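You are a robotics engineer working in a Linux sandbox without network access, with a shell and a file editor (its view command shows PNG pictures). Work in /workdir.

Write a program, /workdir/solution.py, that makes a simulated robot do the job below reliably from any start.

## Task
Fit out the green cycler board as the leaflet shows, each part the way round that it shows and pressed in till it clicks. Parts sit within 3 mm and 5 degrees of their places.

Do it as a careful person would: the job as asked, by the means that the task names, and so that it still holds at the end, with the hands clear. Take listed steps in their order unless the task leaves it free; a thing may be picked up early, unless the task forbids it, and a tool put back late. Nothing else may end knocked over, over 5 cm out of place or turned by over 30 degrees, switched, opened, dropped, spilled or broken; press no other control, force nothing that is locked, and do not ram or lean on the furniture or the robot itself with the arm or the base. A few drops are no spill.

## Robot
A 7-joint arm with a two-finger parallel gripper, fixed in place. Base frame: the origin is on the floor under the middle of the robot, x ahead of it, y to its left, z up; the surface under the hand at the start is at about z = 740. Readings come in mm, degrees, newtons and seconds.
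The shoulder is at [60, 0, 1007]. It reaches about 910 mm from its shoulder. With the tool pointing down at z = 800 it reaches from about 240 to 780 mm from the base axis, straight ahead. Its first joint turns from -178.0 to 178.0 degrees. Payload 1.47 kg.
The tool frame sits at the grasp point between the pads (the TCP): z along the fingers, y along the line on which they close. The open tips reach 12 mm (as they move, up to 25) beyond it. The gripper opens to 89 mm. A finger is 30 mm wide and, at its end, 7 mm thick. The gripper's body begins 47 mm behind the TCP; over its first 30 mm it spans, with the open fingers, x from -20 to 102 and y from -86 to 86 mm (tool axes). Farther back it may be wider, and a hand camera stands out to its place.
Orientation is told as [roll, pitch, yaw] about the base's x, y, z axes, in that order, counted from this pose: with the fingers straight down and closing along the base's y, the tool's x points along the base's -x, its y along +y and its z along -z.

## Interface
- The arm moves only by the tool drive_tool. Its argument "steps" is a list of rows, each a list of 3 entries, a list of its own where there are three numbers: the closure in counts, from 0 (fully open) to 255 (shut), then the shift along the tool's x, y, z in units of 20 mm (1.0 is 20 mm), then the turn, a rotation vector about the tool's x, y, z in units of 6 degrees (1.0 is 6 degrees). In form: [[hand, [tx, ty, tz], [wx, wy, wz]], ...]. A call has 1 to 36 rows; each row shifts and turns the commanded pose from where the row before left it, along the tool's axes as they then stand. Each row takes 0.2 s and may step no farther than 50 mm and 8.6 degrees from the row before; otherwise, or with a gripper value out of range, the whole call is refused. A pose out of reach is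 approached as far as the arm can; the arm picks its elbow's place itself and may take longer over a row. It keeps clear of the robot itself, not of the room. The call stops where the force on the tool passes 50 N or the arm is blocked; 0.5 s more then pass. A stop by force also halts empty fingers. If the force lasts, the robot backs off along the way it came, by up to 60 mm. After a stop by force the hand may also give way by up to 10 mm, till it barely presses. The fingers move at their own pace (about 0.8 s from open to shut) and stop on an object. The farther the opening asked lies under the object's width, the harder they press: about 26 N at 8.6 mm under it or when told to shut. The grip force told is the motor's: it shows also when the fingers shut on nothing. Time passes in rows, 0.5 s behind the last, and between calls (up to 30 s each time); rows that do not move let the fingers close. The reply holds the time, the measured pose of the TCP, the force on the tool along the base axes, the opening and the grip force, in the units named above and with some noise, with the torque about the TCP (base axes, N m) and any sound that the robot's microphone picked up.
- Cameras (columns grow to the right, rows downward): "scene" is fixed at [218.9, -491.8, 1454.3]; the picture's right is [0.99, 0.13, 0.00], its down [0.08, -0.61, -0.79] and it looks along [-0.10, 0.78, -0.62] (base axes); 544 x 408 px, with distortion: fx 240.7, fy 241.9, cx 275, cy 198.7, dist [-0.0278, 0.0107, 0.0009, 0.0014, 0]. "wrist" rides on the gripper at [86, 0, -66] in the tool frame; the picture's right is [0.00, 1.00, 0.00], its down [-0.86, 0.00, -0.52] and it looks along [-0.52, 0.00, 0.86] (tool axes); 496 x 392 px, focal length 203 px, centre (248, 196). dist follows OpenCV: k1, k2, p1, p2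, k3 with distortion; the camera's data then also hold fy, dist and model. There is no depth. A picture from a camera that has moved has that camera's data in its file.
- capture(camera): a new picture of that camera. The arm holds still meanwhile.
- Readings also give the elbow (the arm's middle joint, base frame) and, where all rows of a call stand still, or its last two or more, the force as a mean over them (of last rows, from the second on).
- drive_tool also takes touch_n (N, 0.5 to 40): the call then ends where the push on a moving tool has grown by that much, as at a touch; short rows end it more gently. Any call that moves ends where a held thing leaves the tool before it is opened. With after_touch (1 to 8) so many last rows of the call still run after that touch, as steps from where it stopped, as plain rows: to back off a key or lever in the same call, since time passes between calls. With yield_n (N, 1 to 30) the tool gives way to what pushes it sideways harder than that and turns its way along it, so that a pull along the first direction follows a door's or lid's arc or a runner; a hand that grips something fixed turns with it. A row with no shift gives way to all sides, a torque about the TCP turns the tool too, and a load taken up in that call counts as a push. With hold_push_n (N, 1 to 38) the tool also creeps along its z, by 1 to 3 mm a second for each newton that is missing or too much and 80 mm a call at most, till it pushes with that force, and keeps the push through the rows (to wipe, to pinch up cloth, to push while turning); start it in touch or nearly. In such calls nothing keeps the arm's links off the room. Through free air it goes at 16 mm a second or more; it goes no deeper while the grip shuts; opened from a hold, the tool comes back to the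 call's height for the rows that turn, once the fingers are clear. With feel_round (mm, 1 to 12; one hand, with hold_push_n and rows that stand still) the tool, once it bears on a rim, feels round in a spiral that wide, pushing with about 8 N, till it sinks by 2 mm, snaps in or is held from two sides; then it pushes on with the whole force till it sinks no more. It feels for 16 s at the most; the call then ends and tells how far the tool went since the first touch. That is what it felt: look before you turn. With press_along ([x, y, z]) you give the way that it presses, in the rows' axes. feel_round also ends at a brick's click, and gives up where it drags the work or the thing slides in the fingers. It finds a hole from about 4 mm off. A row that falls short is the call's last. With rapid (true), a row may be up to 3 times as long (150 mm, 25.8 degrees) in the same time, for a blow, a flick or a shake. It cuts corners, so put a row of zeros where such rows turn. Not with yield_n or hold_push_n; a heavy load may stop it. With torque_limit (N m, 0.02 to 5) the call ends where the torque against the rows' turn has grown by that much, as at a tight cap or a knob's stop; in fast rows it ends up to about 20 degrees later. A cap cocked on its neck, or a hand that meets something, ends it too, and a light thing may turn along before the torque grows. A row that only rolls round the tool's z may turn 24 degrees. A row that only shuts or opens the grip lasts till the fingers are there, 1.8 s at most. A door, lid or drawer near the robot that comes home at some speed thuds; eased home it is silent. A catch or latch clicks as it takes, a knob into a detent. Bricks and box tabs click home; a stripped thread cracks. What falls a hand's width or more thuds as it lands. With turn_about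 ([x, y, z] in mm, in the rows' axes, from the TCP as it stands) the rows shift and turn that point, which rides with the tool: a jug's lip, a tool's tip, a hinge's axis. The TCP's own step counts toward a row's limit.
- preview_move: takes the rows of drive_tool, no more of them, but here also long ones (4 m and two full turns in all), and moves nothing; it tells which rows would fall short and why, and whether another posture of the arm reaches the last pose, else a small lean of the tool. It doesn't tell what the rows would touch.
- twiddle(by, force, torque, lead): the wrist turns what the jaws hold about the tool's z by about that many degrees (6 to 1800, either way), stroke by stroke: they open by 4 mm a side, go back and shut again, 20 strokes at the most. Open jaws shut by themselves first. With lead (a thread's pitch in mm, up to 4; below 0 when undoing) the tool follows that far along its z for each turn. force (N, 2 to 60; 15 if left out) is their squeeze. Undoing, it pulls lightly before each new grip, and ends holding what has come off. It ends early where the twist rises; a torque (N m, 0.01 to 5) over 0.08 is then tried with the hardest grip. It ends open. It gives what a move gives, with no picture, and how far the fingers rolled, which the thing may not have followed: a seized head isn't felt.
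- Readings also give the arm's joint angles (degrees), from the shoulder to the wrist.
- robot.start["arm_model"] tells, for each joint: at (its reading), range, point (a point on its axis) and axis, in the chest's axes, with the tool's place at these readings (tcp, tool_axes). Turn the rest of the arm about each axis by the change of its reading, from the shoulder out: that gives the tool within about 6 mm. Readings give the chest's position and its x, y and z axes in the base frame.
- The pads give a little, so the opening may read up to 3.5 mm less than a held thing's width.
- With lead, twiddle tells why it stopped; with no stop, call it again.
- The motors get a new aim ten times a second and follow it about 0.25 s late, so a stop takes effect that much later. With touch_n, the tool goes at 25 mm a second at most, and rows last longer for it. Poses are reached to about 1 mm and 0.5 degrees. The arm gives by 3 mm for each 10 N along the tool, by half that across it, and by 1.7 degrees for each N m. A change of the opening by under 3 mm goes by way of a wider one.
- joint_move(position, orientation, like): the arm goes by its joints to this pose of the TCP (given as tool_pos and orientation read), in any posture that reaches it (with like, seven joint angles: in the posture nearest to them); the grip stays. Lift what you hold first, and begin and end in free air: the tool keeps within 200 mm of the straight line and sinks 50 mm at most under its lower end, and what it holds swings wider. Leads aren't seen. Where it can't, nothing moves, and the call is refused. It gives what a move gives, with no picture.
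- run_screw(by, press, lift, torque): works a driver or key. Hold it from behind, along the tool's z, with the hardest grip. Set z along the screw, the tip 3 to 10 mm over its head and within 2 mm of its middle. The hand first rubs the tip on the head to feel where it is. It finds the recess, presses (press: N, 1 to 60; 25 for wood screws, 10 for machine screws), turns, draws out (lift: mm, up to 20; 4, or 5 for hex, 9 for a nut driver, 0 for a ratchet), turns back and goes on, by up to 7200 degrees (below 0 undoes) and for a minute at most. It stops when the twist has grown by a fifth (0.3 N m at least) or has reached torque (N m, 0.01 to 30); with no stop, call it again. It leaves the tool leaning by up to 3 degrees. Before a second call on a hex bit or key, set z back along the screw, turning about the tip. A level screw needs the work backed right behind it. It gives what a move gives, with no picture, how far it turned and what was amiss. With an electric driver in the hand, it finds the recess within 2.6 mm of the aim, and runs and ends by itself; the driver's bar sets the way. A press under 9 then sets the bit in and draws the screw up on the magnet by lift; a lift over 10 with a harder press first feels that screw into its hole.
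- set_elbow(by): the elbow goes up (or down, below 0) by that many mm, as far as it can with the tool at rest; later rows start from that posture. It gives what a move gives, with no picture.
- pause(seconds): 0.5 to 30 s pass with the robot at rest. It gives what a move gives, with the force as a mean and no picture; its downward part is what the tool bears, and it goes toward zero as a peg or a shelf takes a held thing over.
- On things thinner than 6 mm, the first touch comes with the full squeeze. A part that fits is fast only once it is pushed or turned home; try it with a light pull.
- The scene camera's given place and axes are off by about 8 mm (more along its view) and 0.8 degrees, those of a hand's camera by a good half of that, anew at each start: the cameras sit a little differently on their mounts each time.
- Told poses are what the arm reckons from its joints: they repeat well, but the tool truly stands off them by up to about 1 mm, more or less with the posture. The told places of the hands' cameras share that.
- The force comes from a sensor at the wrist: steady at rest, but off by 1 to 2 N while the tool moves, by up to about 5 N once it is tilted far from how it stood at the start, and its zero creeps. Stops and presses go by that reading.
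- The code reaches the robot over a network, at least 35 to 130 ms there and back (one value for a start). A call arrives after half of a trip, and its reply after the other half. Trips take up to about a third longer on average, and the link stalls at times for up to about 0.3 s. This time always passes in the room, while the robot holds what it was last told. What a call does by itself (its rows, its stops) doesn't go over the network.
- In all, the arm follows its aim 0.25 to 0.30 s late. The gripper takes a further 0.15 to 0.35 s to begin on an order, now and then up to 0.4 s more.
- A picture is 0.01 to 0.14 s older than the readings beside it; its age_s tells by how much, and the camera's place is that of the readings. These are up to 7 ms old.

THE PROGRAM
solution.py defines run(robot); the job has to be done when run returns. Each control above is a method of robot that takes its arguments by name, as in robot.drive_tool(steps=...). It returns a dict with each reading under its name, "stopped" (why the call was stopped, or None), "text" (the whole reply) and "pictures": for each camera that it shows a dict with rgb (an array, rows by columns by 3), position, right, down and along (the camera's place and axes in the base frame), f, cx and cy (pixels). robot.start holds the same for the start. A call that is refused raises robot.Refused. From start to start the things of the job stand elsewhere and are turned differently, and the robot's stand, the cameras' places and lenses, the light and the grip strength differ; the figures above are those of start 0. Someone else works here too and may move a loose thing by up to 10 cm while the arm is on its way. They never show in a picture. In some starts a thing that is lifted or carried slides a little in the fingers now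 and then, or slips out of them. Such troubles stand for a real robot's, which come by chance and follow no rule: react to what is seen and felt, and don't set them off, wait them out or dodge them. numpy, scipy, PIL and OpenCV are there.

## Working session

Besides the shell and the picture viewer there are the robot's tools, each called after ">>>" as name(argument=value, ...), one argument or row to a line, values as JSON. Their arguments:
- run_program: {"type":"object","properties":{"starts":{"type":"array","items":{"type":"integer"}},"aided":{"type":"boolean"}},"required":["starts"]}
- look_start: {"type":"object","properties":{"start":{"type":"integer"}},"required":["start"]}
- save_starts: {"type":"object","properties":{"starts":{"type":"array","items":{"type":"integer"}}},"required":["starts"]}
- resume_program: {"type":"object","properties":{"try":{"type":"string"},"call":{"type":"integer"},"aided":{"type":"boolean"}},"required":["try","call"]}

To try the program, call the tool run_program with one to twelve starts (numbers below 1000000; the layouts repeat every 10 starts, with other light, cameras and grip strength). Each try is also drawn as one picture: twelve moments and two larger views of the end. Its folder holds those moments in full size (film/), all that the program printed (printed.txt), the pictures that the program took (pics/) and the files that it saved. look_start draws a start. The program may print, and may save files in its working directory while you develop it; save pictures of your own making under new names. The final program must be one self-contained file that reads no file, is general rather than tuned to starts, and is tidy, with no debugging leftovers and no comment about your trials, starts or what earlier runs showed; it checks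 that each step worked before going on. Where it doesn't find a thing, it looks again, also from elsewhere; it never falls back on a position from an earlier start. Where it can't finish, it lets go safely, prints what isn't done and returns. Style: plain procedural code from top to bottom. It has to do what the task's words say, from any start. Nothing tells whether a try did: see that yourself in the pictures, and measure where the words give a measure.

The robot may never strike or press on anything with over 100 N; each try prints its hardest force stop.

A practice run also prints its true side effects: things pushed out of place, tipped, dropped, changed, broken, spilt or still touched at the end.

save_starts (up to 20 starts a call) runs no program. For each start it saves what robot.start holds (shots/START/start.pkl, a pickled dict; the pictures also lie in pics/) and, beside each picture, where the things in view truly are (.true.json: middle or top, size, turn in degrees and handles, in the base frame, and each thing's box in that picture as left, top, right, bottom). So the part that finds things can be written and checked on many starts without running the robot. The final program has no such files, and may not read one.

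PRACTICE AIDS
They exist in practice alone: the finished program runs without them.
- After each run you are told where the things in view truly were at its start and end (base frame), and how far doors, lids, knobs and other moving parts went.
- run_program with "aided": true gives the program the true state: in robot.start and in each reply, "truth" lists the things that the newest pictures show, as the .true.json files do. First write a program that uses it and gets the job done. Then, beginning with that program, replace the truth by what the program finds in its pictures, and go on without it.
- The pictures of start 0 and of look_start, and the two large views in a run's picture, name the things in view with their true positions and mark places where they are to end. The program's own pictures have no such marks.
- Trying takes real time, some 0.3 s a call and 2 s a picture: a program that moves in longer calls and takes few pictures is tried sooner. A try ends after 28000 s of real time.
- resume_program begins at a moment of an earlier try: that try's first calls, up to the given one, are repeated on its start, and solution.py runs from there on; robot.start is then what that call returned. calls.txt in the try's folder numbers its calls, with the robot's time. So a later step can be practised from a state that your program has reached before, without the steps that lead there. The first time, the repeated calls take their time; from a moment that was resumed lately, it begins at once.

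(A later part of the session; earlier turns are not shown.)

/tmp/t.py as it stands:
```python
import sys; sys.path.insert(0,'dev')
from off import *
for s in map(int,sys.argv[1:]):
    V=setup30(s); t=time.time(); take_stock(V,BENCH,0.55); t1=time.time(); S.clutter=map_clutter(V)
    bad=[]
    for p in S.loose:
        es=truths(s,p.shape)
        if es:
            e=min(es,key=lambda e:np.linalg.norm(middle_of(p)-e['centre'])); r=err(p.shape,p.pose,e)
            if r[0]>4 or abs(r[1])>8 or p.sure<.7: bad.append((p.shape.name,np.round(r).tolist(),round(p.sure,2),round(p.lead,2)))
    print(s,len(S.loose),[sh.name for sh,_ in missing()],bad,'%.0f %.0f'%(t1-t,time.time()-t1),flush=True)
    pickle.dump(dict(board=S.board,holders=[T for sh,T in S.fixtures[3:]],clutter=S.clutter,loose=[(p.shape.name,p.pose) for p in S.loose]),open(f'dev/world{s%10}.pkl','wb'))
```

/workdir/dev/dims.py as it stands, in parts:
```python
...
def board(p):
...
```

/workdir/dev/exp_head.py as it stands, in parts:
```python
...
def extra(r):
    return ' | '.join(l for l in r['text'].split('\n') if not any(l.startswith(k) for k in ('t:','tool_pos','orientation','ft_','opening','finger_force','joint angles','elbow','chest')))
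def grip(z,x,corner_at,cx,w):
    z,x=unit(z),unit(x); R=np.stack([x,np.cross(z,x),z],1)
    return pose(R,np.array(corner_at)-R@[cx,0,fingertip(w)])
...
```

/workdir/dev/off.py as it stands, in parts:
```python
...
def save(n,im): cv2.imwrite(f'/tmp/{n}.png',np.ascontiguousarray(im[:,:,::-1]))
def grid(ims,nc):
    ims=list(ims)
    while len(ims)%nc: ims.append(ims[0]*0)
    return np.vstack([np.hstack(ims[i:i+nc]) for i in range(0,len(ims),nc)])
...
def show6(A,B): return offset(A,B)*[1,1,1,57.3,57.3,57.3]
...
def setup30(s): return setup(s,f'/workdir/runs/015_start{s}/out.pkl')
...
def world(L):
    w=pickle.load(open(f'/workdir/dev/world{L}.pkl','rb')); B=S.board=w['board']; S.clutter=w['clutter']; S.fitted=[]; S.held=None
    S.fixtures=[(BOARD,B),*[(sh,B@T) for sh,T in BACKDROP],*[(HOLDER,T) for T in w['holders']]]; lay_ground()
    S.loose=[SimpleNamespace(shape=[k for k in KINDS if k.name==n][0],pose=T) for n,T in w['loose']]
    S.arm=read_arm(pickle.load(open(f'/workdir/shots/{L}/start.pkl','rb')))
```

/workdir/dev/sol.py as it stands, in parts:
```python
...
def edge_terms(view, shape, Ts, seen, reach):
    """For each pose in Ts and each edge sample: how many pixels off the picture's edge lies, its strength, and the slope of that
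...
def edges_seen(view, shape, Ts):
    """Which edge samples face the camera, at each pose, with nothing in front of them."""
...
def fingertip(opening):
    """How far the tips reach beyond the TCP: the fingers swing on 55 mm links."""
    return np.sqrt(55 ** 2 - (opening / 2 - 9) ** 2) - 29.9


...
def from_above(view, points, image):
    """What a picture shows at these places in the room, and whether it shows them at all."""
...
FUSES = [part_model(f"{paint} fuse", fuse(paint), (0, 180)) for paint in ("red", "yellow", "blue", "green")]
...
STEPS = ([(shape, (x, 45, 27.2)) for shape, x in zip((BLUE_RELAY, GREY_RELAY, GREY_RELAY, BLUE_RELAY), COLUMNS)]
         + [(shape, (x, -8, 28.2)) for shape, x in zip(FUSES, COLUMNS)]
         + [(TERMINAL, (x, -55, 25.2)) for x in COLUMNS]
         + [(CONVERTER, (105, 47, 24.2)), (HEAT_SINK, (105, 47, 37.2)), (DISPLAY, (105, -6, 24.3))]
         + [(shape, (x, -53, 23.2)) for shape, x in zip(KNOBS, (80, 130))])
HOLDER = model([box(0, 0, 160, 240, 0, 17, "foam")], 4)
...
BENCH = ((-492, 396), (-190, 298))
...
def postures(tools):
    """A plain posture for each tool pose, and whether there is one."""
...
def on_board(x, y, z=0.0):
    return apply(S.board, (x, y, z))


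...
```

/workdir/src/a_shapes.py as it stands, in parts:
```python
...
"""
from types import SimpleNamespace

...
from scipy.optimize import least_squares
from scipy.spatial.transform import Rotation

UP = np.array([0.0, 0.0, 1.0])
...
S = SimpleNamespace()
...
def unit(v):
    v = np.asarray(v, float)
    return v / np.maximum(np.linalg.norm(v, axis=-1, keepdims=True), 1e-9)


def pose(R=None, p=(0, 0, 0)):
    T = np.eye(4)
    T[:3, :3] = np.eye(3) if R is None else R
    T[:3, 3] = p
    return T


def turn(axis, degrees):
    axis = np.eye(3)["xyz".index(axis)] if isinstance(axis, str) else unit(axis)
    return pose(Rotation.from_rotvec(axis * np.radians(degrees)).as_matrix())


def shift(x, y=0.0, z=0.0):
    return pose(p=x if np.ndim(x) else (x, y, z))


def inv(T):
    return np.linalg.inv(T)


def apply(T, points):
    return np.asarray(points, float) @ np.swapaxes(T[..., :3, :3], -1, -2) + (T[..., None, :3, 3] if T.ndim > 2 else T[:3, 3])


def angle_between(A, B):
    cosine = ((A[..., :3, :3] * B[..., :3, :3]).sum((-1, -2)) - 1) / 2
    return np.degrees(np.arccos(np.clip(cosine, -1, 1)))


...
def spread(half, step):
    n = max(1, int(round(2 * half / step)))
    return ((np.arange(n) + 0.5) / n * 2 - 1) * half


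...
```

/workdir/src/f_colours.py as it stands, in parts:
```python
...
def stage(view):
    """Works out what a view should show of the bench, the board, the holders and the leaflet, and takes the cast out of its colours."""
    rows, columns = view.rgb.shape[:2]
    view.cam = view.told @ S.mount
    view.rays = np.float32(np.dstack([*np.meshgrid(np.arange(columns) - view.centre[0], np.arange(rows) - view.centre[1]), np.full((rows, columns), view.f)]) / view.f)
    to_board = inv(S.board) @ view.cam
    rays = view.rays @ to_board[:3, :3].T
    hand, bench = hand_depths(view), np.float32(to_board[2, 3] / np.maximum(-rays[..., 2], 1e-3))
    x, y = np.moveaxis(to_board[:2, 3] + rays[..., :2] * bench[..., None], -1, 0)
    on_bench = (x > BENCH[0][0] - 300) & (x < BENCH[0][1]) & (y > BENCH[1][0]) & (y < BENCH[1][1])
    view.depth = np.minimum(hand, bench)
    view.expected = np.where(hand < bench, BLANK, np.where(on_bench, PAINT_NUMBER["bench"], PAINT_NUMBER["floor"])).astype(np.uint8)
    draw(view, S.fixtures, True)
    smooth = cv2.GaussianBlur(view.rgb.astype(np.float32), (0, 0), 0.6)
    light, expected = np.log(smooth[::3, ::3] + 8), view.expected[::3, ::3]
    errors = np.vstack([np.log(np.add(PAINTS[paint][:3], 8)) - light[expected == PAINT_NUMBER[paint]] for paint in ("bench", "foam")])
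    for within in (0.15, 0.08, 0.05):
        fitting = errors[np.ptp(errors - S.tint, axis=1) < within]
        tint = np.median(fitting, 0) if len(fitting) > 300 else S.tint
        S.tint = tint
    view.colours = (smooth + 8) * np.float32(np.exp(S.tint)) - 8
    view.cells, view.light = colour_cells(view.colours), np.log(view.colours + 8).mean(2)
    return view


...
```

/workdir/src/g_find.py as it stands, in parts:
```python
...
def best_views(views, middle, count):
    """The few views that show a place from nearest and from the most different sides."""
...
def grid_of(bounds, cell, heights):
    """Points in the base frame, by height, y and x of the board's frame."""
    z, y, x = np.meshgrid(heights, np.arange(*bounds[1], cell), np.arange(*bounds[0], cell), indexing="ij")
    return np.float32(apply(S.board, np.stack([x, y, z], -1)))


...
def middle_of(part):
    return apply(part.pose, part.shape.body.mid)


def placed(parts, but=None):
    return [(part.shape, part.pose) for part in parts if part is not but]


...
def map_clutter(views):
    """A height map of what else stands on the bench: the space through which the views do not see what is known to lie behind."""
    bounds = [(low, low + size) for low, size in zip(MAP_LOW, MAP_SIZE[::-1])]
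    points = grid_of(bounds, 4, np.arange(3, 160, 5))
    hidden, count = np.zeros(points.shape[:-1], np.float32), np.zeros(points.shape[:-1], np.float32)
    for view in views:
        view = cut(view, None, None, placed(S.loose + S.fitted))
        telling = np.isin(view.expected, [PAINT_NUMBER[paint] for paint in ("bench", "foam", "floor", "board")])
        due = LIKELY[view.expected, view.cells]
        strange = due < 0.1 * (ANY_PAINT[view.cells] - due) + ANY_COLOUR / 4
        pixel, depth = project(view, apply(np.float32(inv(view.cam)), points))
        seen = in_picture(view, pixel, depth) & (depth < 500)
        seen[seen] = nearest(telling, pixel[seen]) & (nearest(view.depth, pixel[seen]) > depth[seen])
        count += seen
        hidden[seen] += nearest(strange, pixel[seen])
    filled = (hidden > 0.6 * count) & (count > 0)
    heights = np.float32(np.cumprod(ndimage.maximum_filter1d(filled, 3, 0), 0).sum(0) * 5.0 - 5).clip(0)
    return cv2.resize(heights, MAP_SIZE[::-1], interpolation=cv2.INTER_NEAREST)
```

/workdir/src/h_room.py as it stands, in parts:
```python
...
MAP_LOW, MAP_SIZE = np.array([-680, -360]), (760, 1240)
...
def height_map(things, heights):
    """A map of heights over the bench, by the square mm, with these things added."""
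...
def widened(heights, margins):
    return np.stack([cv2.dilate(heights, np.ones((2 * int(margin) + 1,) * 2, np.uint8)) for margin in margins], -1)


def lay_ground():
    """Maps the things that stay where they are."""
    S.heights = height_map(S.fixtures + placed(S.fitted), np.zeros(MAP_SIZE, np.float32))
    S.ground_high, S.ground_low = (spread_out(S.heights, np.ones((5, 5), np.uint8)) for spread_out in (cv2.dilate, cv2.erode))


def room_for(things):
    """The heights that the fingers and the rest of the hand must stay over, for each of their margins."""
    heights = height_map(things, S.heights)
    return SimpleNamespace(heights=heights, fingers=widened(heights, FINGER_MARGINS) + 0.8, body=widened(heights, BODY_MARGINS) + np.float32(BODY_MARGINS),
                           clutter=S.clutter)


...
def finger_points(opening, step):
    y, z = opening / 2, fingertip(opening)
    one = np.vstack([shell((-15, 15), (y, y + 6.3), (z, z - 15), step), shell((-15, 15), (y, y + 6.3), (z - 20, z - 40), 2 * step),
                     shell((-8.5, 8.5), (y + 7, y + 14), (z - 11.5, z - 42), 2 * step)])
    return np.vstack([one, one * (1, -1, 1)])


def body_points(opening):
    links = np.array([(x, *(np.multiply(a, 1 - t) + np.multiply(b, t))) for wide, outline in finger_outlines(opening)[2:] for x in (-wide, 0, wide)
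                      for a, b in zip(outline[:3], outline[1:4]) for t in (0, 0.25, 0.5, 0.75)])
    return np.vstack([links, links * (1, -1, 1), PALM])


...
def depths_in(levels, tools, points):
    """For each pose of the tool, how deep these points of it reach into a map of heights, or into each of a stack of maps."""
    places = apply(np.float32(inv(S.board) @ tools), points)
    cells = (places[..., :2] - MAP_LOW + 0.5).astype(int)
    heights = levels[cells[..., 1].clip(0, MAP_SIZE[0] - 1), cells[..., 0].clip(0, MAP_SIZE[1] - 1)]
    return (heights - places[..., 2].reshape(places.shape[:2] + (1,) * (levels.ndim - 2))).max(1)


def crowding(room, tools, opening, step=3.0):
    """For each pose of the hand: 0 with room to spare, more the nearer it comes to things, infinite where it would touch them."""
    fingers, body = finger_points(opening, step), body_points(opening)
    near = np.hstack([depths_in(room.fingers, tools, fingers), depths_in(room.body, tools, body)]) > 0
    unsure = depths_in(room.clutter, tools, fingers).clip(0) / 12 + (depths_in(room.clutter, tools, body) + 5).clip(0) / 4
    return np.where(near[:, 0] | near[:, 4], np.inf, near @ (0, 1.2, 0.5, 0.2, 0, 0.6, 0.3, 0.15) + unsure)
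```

View /tmp/a.png

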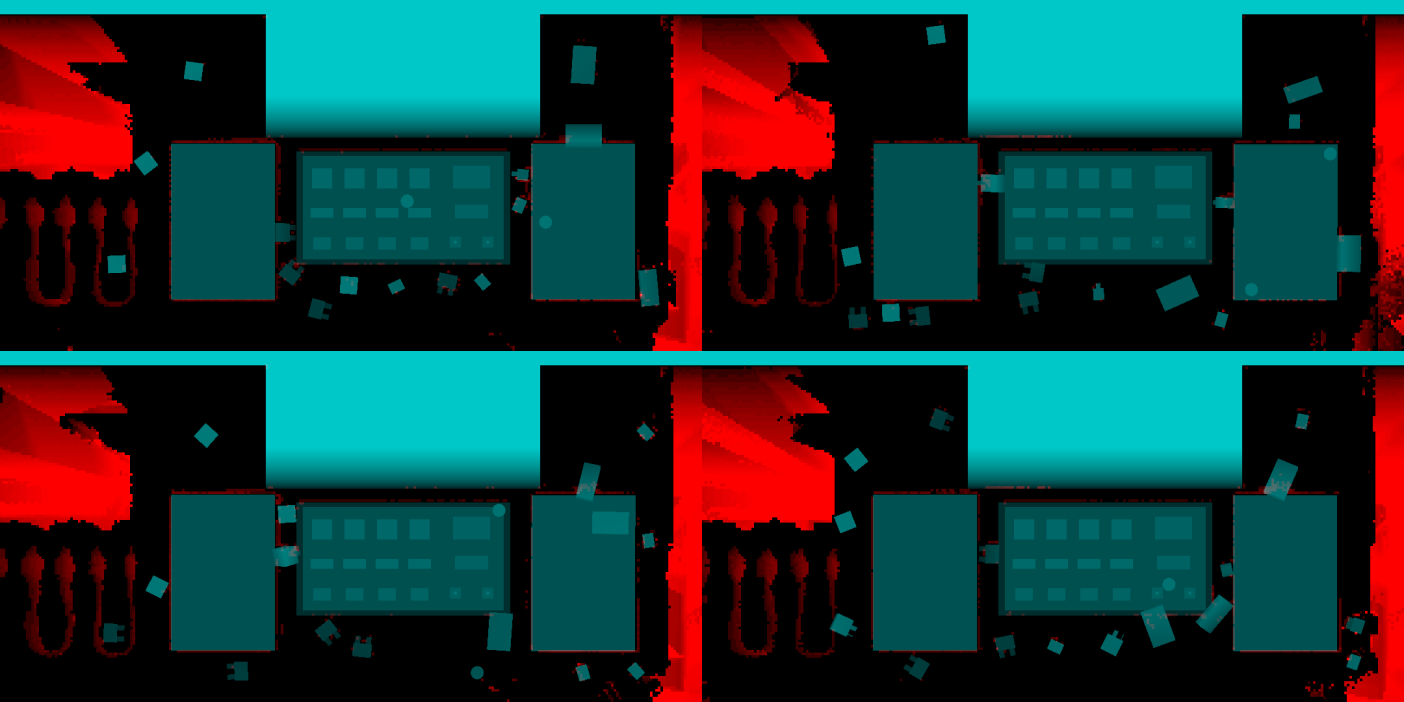

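```bash
cd /workdir
python - <<'E'
p='src/g_find.py'; s=open(p).read()
s=s.replace('''("bench", "foam", "floor", "board")])''','''("bench", "foam", "board")])''')
s=s.replace('''    return cv2.resize(heights, MAP_SIZE[::-1], interpolation=cv2.INTER_NEAREST)
''','''    heights = cv2.resize(heights, MAP_SIZE[::-1], interpolation=cv2.INTER_NEAREST)
    known = widened(height_map(placed(S.loose), S.heights), [6])[..., 0]
    heights[((known > 0) & (heights < known + 25)) | (cv2.erode(on_bench(), np.ones((21, 21), np.uint8)) == 0)] = 0
    return heights


def on_bench():
    x, y = np.meshgrid(np.arange(MAP_SIZE[1]) + MAP_LOW[0], np.arange(MAP_SIZE[0]) + MAP_LOW[1])
    return np.uint8((x < BENCH[0][1]) & (y > BENCH[1][0]))


def find_rests(views):
    """Places on the bench and the holders that are level and plain, so that a part can be set down there."""
    level = (widened(np.maximum(S.heights, S.clutter), [24])[..., 0] + widened(-S.heights, [24])[..., 0] < 1) & (widened(1 - on_bench(), [45])[..., 0] == 0)
    rests = []
    for y in range(-140, 240, 12):
        for x in range(-360, 350, 12):
            cell = (y - MAP_LOW[1], x - MAP_LOW[0])
            if level[cell] and all(np.linalg.norm(on_board(x, y)[:2] - rest[:2]) > 35 for rest in rests):
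                points = grid_of(((x - 20, x + 21), (y - 20, y + 21)), 1.5, [S.heights[cell]])[0]
                looks = [from_above(view, points, view.light) for view in best_views(views, on_board(x, y, S.heights[cell]), 2)]
                if looks and all(np.abs(light - cv2.blur(light, (9, 9))).max() < 0.14 for light, _ in looks):
                    rests.append(on_board(x, y, S.heights[cell]))
    return rests
''')
s=s.replace("on_bench = (x >","above = (x >")
open(p,'w').write(s)
p='src/f_colours.py'; s=open(p).read()
s=s.replace("on_bench = (x >","within = (x >").replace("np.where(on_bench,","np.where(within,").replace("for within in (0.15, 0.08, 0.05):\n        fitting = errors[np.ptp(errors - S.tint, axis=1) < within]\n        tint = np.median(fitting, 0) if len(fitting) > 300 else S.tint\n        S.tint = tint","for stray in (0.15, 0.08, 0.05):\n        fitting = errors[np.ptp(errors - S.tint, axis=1) < stray]\n        S.tint = np.median(fitting, 0) if len(fitting) > 300 else S.tint")
open(p,'w').write(s)
E
cat > src/j_grips.py <<'E'


# ---------------------------------------------------------------- choosing grips

GAPS = ((5.0, 0.0), (2.5, 0.8))
SETTING_DOWN = 3.0
FACES = np.array([turn("x", 0), turn("x", -90), turn("x", 90), turn("y", 90), turn("y", -90), turn("x", 180)])


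def grips_of(shape):
    """The ways to hold a part: the tool's pose in the part's frame, the width that it closes on, a number that is shared by grips
    with the same direction, and how poor the hold is for carrying and for pressing."""
    body, rows = shape.body, []
    for k in (0,) if shape.round else (0, 1):
        width, side = 2 * body.half[k], np.eye(3)[1 - k]
        along, up = np.meshgrid(spread(3 if shape.round else body.half[1 - k], 1), spread(body.half[2], 1))
        face = along.reshape(-1, 1) * side + up.reshape(-1, 1) * UP
        for angle in range(0, 360, 10):
            for hand in (1, -1):
                z, y = np.sin(np.radians(angle)) * side - np.cos(np.radians(angle)) * UP, hand * np.eye(3)[k]
                R = np.stack([np.cross(y, z), y, z], 1)
                reach = np.abs(z) @ body.half
                for tip in np.arange(4 - reach, min(reach + 8, 33 - reach), 1.25):
                    for aside in range(-20, 21, 4):
                        under = face[(face @ z < tip - 0.5) & (np.abs(face @ R[:, 0] - aside) < 14.5)]
                        firm = np.sqrt(len(under) * (2 if shape.round else 1))
                        if firm > 4.5:
                            lever = abs(under.mean(0) @ side) * (3 if shape.round else 1)
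                            carry = (9 / firm) ** 2 + np.linalg.norm(under.mean(0)) / 40 + abs(aside) / 60 + width / 150
                            rows.append((pose(R, body.mid + R @ (aside, 0, tip - fingertip(width))), width, 1000 * k + 2 * angle + hand + 1, carry,
                                         carry + (12 / firm) ** 2 + (lever / (0.3 * firm)) ** 2))
    return SimpleNamespace(**dict(zip(("tools", "widths", "ways", "carry", "press"), map(np.array, zip(*rows)))))


def tilt_of(tools):
    return np.degrees(np.arccos((-tools[..., 2, 2]).clip(-1, 1)))


def way_out(tools):
    """The direction in which the fingers leave a part: as near to straight up as they can slide along its faces."""
    return unit(UP - tools[..., :3, 1] * tools[..., 2:3, 1])


def raised(tools, by):
    tools = tools.copy()
    tools[..., :3, 3] += by * way_out(tools)
    return tools


def awkwardness(tools, widths):
    """The least that these poses of the hand cost on open ground: more the more they lean, infinite where they would meet that ground."""
    costs = (tilt_of(tools) / 55) ** 2 + (np.degrees(np.arcsin(np.abs(tools[:, 2, 1]).clip(0, 1))) / 35) ** 2
    for width in np.unique(widths):
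        for points, margin in ((finger_points(width, 99), 0.8), (body_points(width + 10), 5)):
            outer = points[ConvexHull(points).vertices]
            costs[(widths == width) & ((tools[:, 2, :3] @ outer.T).min(1) + tools[:, 2, 3] < S.board[2, 3] + margin)] = np.inf
    return np.where(tilt_of(tools) < 66, costs, np.inf)


def within_reach(tools, ways, costs):
    """The costs, made infinite for each direction of grip that the arm cannot take up with something to spare."""
    usable = np.flatnonzero(np.isfinite(costs))
    usable = usable[np.argsort(costs[usable])]
    kinds, first = np.unique(ways[usable], return_index=True)
    if len(kinds) == 0:
        return costs
    far = raised(tools[usable[first]], 40)
    far[:, :2, 3] += 10 * unit(far[:, :2, 3])
    return np.where(np.isin(ways, kinds[postures(far)[1]]), costs, np.inf)


def squeeze_in(room, tools, widths):
    """What it costs to bring the fingers to these poses among the things in the room, and the gap that they leave beside the part."""
    costs, gaps = np.full(len(tools), np.inf), np.zeros(len(tools))
    for width in np.unique(widths):
        some = np.flatnonzero(widths == width)
        some = some[depths_in(room.fingers, tools[some], finger_points(width + 3, 16))[:, 0] < 0]
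        shut = crowding(room, tools[some], width)
        some, shut = some[np.isfinite(shut)], shut[np.isfinite(shut)]
        for gap, price in GAPS:
            cost = np.maximum(shut, crowding(room, tools[some], width + 2 * gap)) + price
            askew = np.isfinite(cost) & (np.abs(tools[some, 2, 1]) > 0.08)
            for back in (8, 18, 35):
                cost[askew] = np.maximum(cost[askew], crowding(room, raised(tools[some[askew]], back), width + 2 * gap, 5))
            better = cost < costs[some]
            costs[some[better]], gaps[some[better]] = cost[better], gap
    for failed in S.failures:
        costs += 2.5 * ((angle_between(tools, failed) < 17) & (np.linalg.norm((tools - failed)[:, :3, 3], axis=1) < 25))
    return costs, gaps


def cheapest(room, least, widths, *ends):
    """Gives the cost, the number and the gaps of the grips that fit in at all of these poses, cheapest first."""
    order, pool = np.argsort(least)[:np.isfinite(least).sum()], []
    for first in range(0, len(order), 100):
        some = order[first:first + 100]
        while pool and pool[0][0] <= least[some[0]] + 0.15:
            yield heapq.heappop(pool)
        costs, gaps = least[some], np.zeros((len(some), len(ends)))
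        for n, tools in enumerate(ends):
            alive = np.isfinite(costs)
            cost, gaps[alive, n] = squeeze_in(room, tools[some[alive]], widths[some[alive]])
            costs[alive] += cost
        for cost, number, gap in zip(costs, some, gaps):
            if np.isfinite(cost):
                heapq.heappush(pool, (cost, number, tuple(gap)))
    yield from sorted(pool)


def options(grips, poses, extra):
    """Every grip on a part at each of these poses: the tool's poses, the grips' numbers, and the least that they cost."""
    numbers = np.tile(np.arange(len(grips.tools)), len(poses))
    tools = (poses[:, None] @ grips.tools).reshape(-1, 4, 4)
    ways = grips.ways[numbers] + 10000 * np.repeat(np.arange(len(poses)), len(grips.tools))
    return tools, numbers, within_reach(tools, ways, awkwardness(tools, grips.widths[numbers]) + extra[numbers])


def lookalikes(shape, T):
    """The poses in which a part looks the same as in this one."""
    if shape.round:
        level = np.degrees(np.arctan2(-T[2, 0], T[2, 1])) if abs(T[2, 2]) < 0.99 else np.degrees(np.arctan2(*(inv(T) @ S.board)[1::-1, 0]))
        return np.array([T @ turn("z", level + a) for a in range(0, 180, 15)])
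    return np.array([T @ turn("z", a) for a in shape.fits])


def resting_on(shape, face, place, yaw=0.0):
    """The pose of a part that lies on one of its faces at a place."""
    T = turn("z", yaw) @ face @ shift(-shape.body.mid)
    return shift(place - UP * apply(T, shape.corners)[:, 2].min()) @ T


def best_pairs(starts, ends):
    """For each option at the start, the cheapest one at the end that has the same grip."""
    costs = ends[2].reshape(-1, starts[1].max() + 1)
    return (costs.argmin(0) * costs.shape[1] + np.arange(costs.shape[1]))[starts[1]]


def plan_move(part, seat, others, to_rest=False):
    """The best next move toward a part's seat: straight into it, or else to a rest from which it can be taken in a better grip."""
    shape, room = part.shape, room_for(placed(others))
    grips = S.grips.setdefault(shape.name, None) or grips_of(shape)
    S.grips[shape.name] = grips
    tools, numbers, least = options(grips, lookalikes(shape, part.pose) if shape.round else part.pose[None], 0 * grips.carry)
    seats = lookalikes(shape, seat)
    seats = np.concatenate([seats, seats @ turn("z", 180)]) if shape.round else seats
    ends, end_numbers, end_least = options(grips, shift(0, 0, -2) @ seats, grips.press)
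    end_least = end_least + (tilt_of(ends) / 45) ** 2
    best = None
    if not to_rest:
        pairs = np.argsort(end_least.reshape(len(seats), -1), 0)[:3] * len(grips.tools) + np.arange(len(grips.tools))
        one, two = np.tile(np.arange(len(tools)), len(pairs)), pairs[:, numbers].ravel()
        keep = np.isfinite(least[one] + end_least[two])
        one, two = one[keep], two[keep]
        for cost, n, gaps in cheapest(room, least[one] + end_least[two], grips.widths[numbers[one]], tools[one], ends[two]):
            best = SimpleNamespace(cost=cost, tool=tools[one[n]], width=grips.widths[numbers[one[n]]], gaps=gaps, seated=True,
                                   end=shift(0, 0, 2) @ ends[two[n]])
            break
    if best is not None and best.cost < SETTING_DOWN + 2:
        return best
    faces = FACES[1:3] if shape in FUSES else FACES[[0, 1, 5]] if shape.round else FACES
    lying = [awkwardness(resting_on(shape, face, S.board[:3, 3]) @ grips.tools, grips.widths) for face in faces]
    onward = []
    for flat in lying:
        found = next(cheapest(room_for([]) if to_rest else room, end_least + flat[end_numbers], grips.widths[end_numbers], ends), None)
        onward.append((np.inf, 0) if found is None else (found[0], end_numbers[found[1]]))
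    onward = [min([direct] + [(SETTING_DOWN + (flat + other + grips.carry).min() + further[0], (flat + other + grips.carry).argmin())
                              for other, further in zip(lying, onward)]) for flat, direct in zip(lying, onward)]
    totals = np.array([flat + cost for flat, (cost, _) in zip(lying, onward)])
    least = least + (SETTING_DOWN + grips.carry + totals.min(0))[numbers]
    least[least > (np.inf if best is None else best.cost)] = np.inf
    for cost, n, gaps in itertools.islice(cheapest(room, least, grips.widths[numbers], tools), 0, 60, 12):
        face = totals[:, numbers[n]].argmin()
        rest = choose_rest(room, part, faces[face], [numbers[n], onward[face][1]], grips, others)
        if rest is not None and (best is None or cost + rest[0] < best.cost):
            return SimpleNamespace(cost=cost + rest[0], tool=tools[n], width=grips.widths[numbers[n]], gaps=(gaps[0], rest[2]), seated=False, end=rest[1])
    return best


def choose_rest(room, part, face, numbers, grips, others):
    """Where to set a part down in the first of two grips so that the second can follow: the cost, the tool's pose and the gap."""
    clear = np.linalg.norm(part.shape.body.half) + 12
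    places = [place for place in S.rests if all(np.linalg.norm((place - middle_of(other))[:2]) > clear + np.linalg.norm(other.shape.body.half) for other in others)]
    if not places:
        return None
    poses = np.array([resting_on(part.shape, face, place, yaw + 45) for place in places for yaw in range(0, 360, 30)])
    first, second = (poses @ grips.tools[number] for number in numbers)
    least = (np.linalg.norm(poses[:, :2, 3] - S.board[:2, 3], axis=1) + np.linalg.norm(poses[:, :2, 3] - middle_of(part)[:2], axis=1)) / 1500
    least = least + np.abs(np.linalg.norm(poses[:, :2, 3], axis=1) - 540) / 400
    for tools in (first, second):
        least = within_reach(tools, np.arange(len(poses)), least)
    least = least + squeeze_in(room, second, np.full(len(poses), grips.widths[numbers[1]]))[0]
    for cost, n, gaps in cheapest(room, least, np.full(len(poses), grips.widths[numbers[0]]), first):
        return cost, first[n], gaps[0]
    return None
E
sed -i 's/^from types import SimpleNamespace/import heapq\nimport itertools\nfrom types import SimpleNamespace/; s/^from scipy.spatial.transform/from scipy.spatial import ConvexHull\nfrom scipy.spatial.transform/' src/a_shapes.py
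python - <<'E'
p='/workdir/src/h_room.py'; s=open(p).read()
s=s.replace("return (heights - places[..., 2].reshape(places.shape[:2] + (1,) * (levels.ndim - 2))).max(1)","return (heights - places[..., 2].reshape(places.shape[:2] + (1,) * (levels.ndim - 2))).max(1, initial=-1e6)")
open(p,'w').write(s)
p='/workdir/dev/off.py'; s=open(p).read()
s=s.replace("S.clutter=w['clutter'];","S.clutter=w['clutter']; S.rests=w['rests']; S.failures=[]; S.grips=getattr(S,'grips',{});")
open(p,'w').write(s)
E
dev/build.sh; sed -i 's/clutter=S.clutter,/clutter=S.clutter,rests=find_rests(V),/' /tmp/t.py; cp /tmp/t.py dev/mkworlds.py; (OMP_NUM_THREADS=1 python /tmp/t.py 30 31 32 33 34 & OMP_NUM_THREADS=1 python /tmp/t.py 35 36 37 38 39; wait) >/dev/null
cat > dev/plans.py <<'E'
import sys; sys.path.insert(0,'dev')
from off import *
for L in map(int,sys.argv[1:]):
    world(L); o=[]; t0=time.time()
    for shape,at in STEPS:
        seat=S.board@shift(at); part=[p for p in S.loose if p.shape is shape][0]; txt=''
        for k in range(4):
            t=time.time(); pl=plan_move(part,seat,[p for p in S.loose if p is not part])
            if pl is None: txt+=' NONE'+str(apply(inv(S.board),middle_of(part)).round()); break
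            txt+=' %.1f(%d>%d%s)'%(pl.cost,tilt_of(pl.tool),tilt_of(pl.end),'' if min(pl.gaps)>3 else 'n')+('[%.0fs]'%(time.time()-t) if time.time()-t>5 else '')
            if pl.seated: break
            part.pose=pl.end@inv(pl.tool)@part.pose
        if pl is None or k>0 or pl.cost>(5.5 if shape in FUSES else 2.6): o.append(shape.name.replace(' ','')[:7]+txt)
        S.loose.remove(part); part.pose=seat; S.fitted.append(part); lay_ground()
    print('L',L,len(S.rests),'%.0fs'%(time.time()-t0),' | '.join(o),flush=True)
E
sed -i 's/S.loose.remove(part)/S.loose=[p for p in S.loose if p is not part]/' dev/plans.py; sed -i 's/shape in FUSES/any(shape is f for f in FUSES)/' dev/plans.py src/j_grips.py; dev/build.sh
(OMP_NUM_THREADS=1 python dev/plans.py 0 1 2 3 4 & OMP_NUM_THREADS=1 python dev/plans.py 5 6 7 8 9; wait)
```

```text
L 5 28 17s redfuse 11.8(9>10) 7.1(59>30) | yellowf 11.6(8>10) 7.1(59>30) | bluefus 7.1(59>30) | greenfu 13.9(29>30) 7.1(59>30) | termina 5.8(60>30)
L 6 27 8s greyrel 6.3(49>40) 0.6(0>0) | redfuse 9.7(56>30) | yellowf 7.0(59>30) | bluefus NONE[-244. -163.    5.] | greenfu 9.4(49>40) | convert 10.9(30>30) 5.6(59>30) | heatsin 7.6(51>50n)
L 0 33 29s redfuse NONE[-297.  119.    4.] | yellowf 15.4(7>0) 10.1(39>50) | bluefus 11.7(1>0) 7.6(59>30) | greenfu 12.4(42>50) | termina 10.1(0>0) 6.6(49>40) 1.4(0>0) | redknob NONE[ -1. -49.  24.] | whitekn 5.9(10>10)
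L 7 35 8s greyrel NONE[-260.  266.   23.] | bluerel 5.1(21>30) 0.6(0>0) | redfuse 8.3(61>30) | yellowf 11.3(0>0) 7.1(59>29) | bluefus NONE[-105. -100.    7.] | greenfu 15.7(10>9n) 7.1(59>30) | termina 6.3(30>59) 0.9(0>0)
L 1 30 6s redfuse 10.3(61>30n) | yellowf 10.9(49>50) | bluefus NONE[-174.    9.    7.] | greenfu NONE[-266.  118.    4.] | heatsin NONE[272. 175.  14.]
L 8 35 6s redfuse 12.1(11>9) 7.1(59>30) | yellowf 11.3(1>0) 7.1(59>30) | bluefus 14.1(2>0n) 7.1(59>30) | greenfu 7.5(60>30) | termina 3.9(31>30) | display 2.8(5>20)
L 2 33 13s redfuse 7.5(60>30) | yellowf 10.1(41>50) | bluefus 11.2(1>0) 7.1(59>30) | greenfu 11.7(1>0) 7.1(59>30) | display 2.8(47>0) | redknob 3.0(9>10) | whitekn 6.9(9>10)[6s]
L 9 30 13s bluerel 2.8(52>30) | greyrel 2.6(20>20) | bluerel 7.5(1>0) 3.8(59>30) | redfuse 14.6(11>0) 10.1(39>50) | yellowf 11.2(40>50) | bluefus 8.8(60>30n) | greenfu 12.3(10>10) 7.1(59>30) | termina 6.9(29>59) 0.9(0>0) | heatsin 3.0(14>30) | display 4.4(27>10) | redknob 3.0(9>10) | whitekn 10.7(24>20) 5.4(59>30)
L 3 32 8s redfuse 9.1(48>40) | yellowf 10.7(39>50) | bluefus NONE[-177.  -77.    7.] | greenfu 11.3(0>0) 7.1(59>30) | termina 10.4(0>0) 5.8(59>30) | heatsin 3.6(26>30) | display NONE[295. 202.  14.] | whitekn NONE[ 261. -165.    9.]
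L 4 30 14s greyrel 2.9(21>20) | redfuse 14.3(0>0) 10.1(39>50) | yellowf 13.7(1>0n) 7.1(59>30) | bluefus 10.0(51>40) | greenfu 10.7(35>40n) | termina 9.3(50>40) 0.9(0>0) | convert NONE[277. 220.  14.] | heatsin 4.6(7>50) | whitekn 7.4(15>20)[6s]
```

```bash
cd /workdir; cat > dev/why.py <<'E'
import sys; sys.path.insert(0,'dev')
from off import *
ims=[]
for L,xy in eval(sys.argv[1]):
    world(L); part=min(S.loose,key=lambda p:np.linalg.norm(apply(inv(S.board),middle_of(p))[:2]-xy)); sh=part.shape
    g=S.grips.get(sh.name) or grips_of(sh); S.grips[sh.name]=g
    order=[s for s,_ in STEPS]; idx=lambda s:[i for i,x in enumerate(order) if x is s][0]
    others=[p for p in S.loose if p is not part and idx(p.shape)>=idx(sh)]; room=room_for(placed(others))
    P=lookalikes(sh,part.pose) if sh.round else part.pose[None]
    tools=(P[:,None]@g.tools).reshape(-1,4,4); num=np.tile(np.arange(len(g.tools)),len(P)); w=g.widths[num]
    a=awkwardness(tools,w); _,_,b=options(g,P,0*g.carry); k=np.flatnonzero(np.isfinite(a))
    c=np.concatenate([squeeze_in(room,tools[kk],w[kk])[0] for kk in np.array_split(k,1+len(k)//300)])
    tot=c+b[k]+g.carry[num[k]]; j=k[tot.argmin()]
    print(L,sh.name,(inv(S.board)@part.pose)[:3].round(2).tolist(),'\n   n',len(tools),'flat',len(k),'reach',np.isfinite(b).sum(),'fit',np.isfinite(c).sum(),'both',np.isfinite(tot).sum(),'best %.1f tilt %.0f carry %.1f w %.0f'%(tot.min(),tilt_of(tools[j]),g.carry[num[j]],w[j]))
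    h=height_map(placed(S.loose),S.heights); m=(apply(inv(S.board),middle_of(part))[:2]-MAP_LOW).astype(int)
    im=np.dstack([np.sqrt(S.clutter)*24,np.sqrt(h.clip(0,60))*30,np.sqrt(h.clip(0,60))*30]).clip(0,255).astype('u1')[m[1]-60:m[1]+60,m[0]-60:m[0]+60][::-1]
    ims.append(cv2.resize(im,None,fx=2,fy=2,interpolation=cv2.INTER_NEAREST))
save('a',grid(ims,6))
E
python dev/why.py "[(6,(-244,-163)),(0,(-297,119)),(1,(-266,118)),(7,(-105,-100)),(1,(-174,9)),(3,(-177,-77)),(0,(0,-49)),(7,(-260,266)),(1,(272,175)),(3,(295,202)),(4,(277,220)),(3,(261,-165))]"
```

```text
6 blue fuse [[0.41, 0.02, -0.91, -234.86], [-0.91, -0.0, -0.41, -158.92], [-0.01, 1.0, 0.02, 4.77]] 
   n 29700 flat 450 reach 450 fit 0 both 0 best inf tilt 61 carry 3.9 w 29
0 red fuse [[-0.37, -0.03, -0.93, -287.26], [-0.93, 0.0, 0.37, 115.59], [-0.01, 1.0, -0.03, 4.39]] 
   n 29700 flat 325 reach 287 fit 0 both 0 best inf tilt 59 carry 3.9 w 29
1 green fuse [[-0.39, 0.03, 0.92, -275.33], [0.92, 0.02, 0.39, 114.32], [-0.01, 1.0, -0.03, 4.75]] 
   n 29700 flat 377 reach 365 fit 0 both 0 best inf tilt 58 carry 3.9 w 29
7 blue fuse [[-0.18, -0.01, 0.98, -115.32], [-0.97, 0.15, -0.18, -97.72], [-0.15, -0.99, -0.04, 7.15]] 
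   n 29700 flat 296 reach 278 fit 0 both 0 best inf tilt 62 carry 3.9 w 29
1 blue fuse [[0.53, 0.15, -0.83, -165.46], [0.84, 0.0, 0.54, 3.55], [0.08, -0.99, -0.12, 8.12]] 
   n 29700 flat 488 reach 488 fit 1 both 1 best 8.5 tilt 53 carry 4.4 w 29
3 blue fuse [[-0.93, 0.12, 0.35, -180.82], [-0.35, -0.0, -0.94, -66.96], [-0.11, -0.99, 0.04, 6.67]] 
   n 29700 flat 449 reach 389 fit 0 both 0 best inf tilt 58 carry 3.9 w 29
0 red knob [[-0.35, 0.94, 0.01, -1.31], [-0.93, -0.35, 0.03, -49.15], [0.03, 0.0, 1.0, 15.8]] 
   n 150576 flat 39133 reach 36289 fit 3477 both 3299 best 1.2 tilt 21 carry 1.1 w 20
7 grey relay [[-0.99, 0.13, -0.01, -260.23], [-0.13, -0.99, -0.02, 266.09], [-0.02, -0.02, 1.0, 10.27]] 
   n 35408 flat 9935 reach 1700 fit 0 both 0 best inf tilt 2 carry 3.4 w 27
1 heat sink [[0.85, 0.52, -0.04, 272.25], [-0.52, 0.86, 0.06, 174.26], [0.06, -0.03, 1.0, 6.14]] 
   n 31930 flat 5524 reach 631 fit 1196 both 0 best inf tilt 4 carry 3.5 w 56
3 display [[-0.99, 0.14, 0.0, 295.35], [-0.14, -0.99, -0.02, 202.61], [-0.0, -0.02, 1.0, 6.62]] 
   n 30968 flat 5287 reach 0 fit 2543 both 0 best inf tilt 1 carry 4.8 w 56
4 converter [[0.07, -1.0, 0.03, 277.27], [1.0, 0.07, -0.03, 220.0], [0.03, 0.03, 1.0, 7.58]] 
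   n 30360 flat 5200 reach 1329 fit 555 both 0 best inf tilt 2 carry 3.3 w 58
3 white knob [[-0.39, -0.92, -0.01, 260.75], [0.92, -0.39, 0.02, -165.3], [-0.02, -0.0, 1.0, 0.16]] 
   n 150576 flat 13676 reach 11836 fit 0 both 0 best inf tilt 1 carry 3.2 w 20
```

View /tmp/a.png

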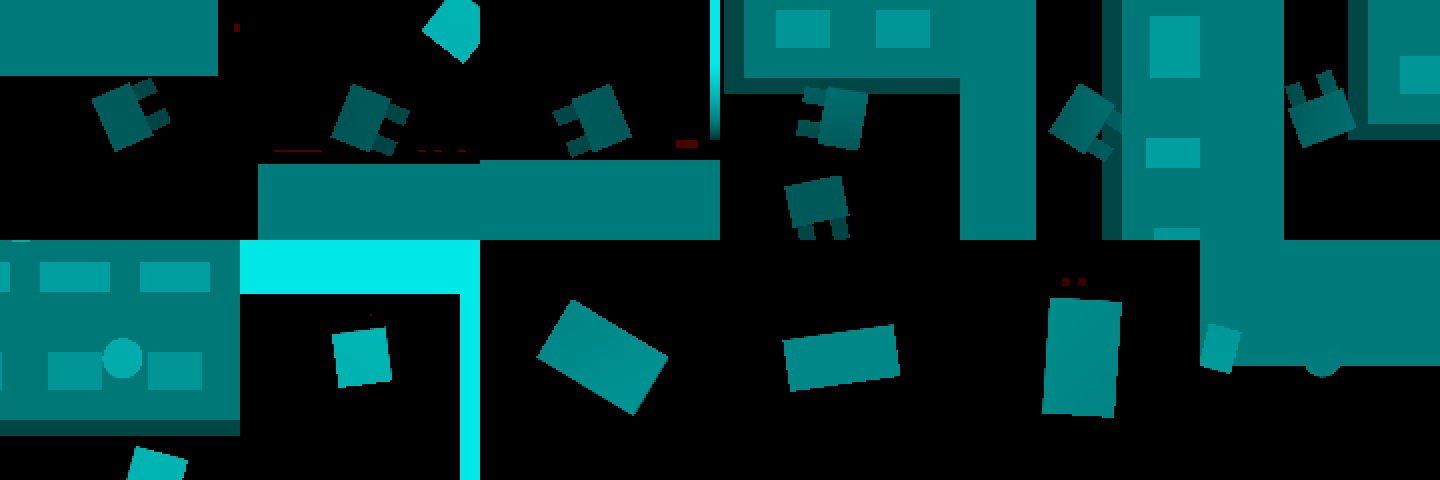

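```bash
cd /workdir; cat > /tmp/t3.py <<'E'
import sys; sys.path.insert(0,'dev')
from off import *
for L in range(10):
    world(L); print(L,[show6(S.board,T)[[0,1,5]].round(1).tolist() for _,T in S.fixtures[3:]],end=' ')
V=setup30(31); print()
for sh,T in S.fixtures[3:]:
    E=HOLDER.edges; acc={}
    for v in V:
        seen=edges_seen(v,HOLDER,T[None])
        if seen.any():
            t=edge_terms(v,HOLDER,T[None],seen,3); P=E[t.sample]
            for nm,k,ax in (('x+',P[:,0]>79.9,0),('x-',P[:,0]<-79.9,0),('y+',P[:,1]>119.9,1),('y-',P[:,1]<-119.9,1)):
                k=k&(P[:,2]>16.9)&(t.weight>.5)&(np.abs(t.slope[:,ax])>.5)
                if k.sum()>8: acc.setdefault(nm,[]).append(round(float(np.median(t.distance[k]/t.slope[k,ax])),1))
    print(acc)
E
python /tmp/t3.py
```

```text
0 [[-269.0, -23.7, 179.8], [292.4, -50.6, 177.2]] 1 [[-277.0, -22.2, -180.0], [280.2, -22.2, 179.5]] 2 [[276.6, -23.1, 179.9], [-277.1, -20.9, 180.0]] 3 [[276.9, -49.4, -179.9], [-276.8, -22.0, 180.0]] 4 [[276.7, -21.9, 0.1], [-277.3, -21.8, -179.9]] 5 [[276.8, -21.5, -179.9], [-263.3, -24.2, 179.9]] 6 [[276.9, -21.0, -179.9], [-276.6, -22.6, -179.9]] 7 [[277.0, -22.1, 180.0], [-276.9, -21.8, 180.0]] 8 [[-277.2, -21.2, 180.0], [276.8, -22.3, 179.9]] 9 [[276.9, -22.3, 180.0], [-277.1, -21.8, 180.0]] 
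{'x-': [-0.6, -0.8, -0.3, 0.1, 0.1, 0.1, 0.2], 'y-': [0.2, 0.3, -0.2, -0.1, -0.1, 0.0], 'y+': [-0.9, 0.4, 0.2, -0.7, -0.1, 0.2, 0.4], 'x+': [-0.7, 0.4, 0.3, 0.4, 0.2]}
{'x+': [0.1, -0.0, 0.2, 0.1, -0.0, 0.1, 0.3, 0.2, 0.2], 'y-': [0.0, -0.2, -0.3, 0.2, -0.1, -0.2, 0.0, -0.0, -1.4, 0.3], 'y+': [0.3, 0.4, 0.1, -0.2, 0.1, 0.2], 'x-': [-0.3, -0.1, 0.2, 0.2, -0.5]}
```

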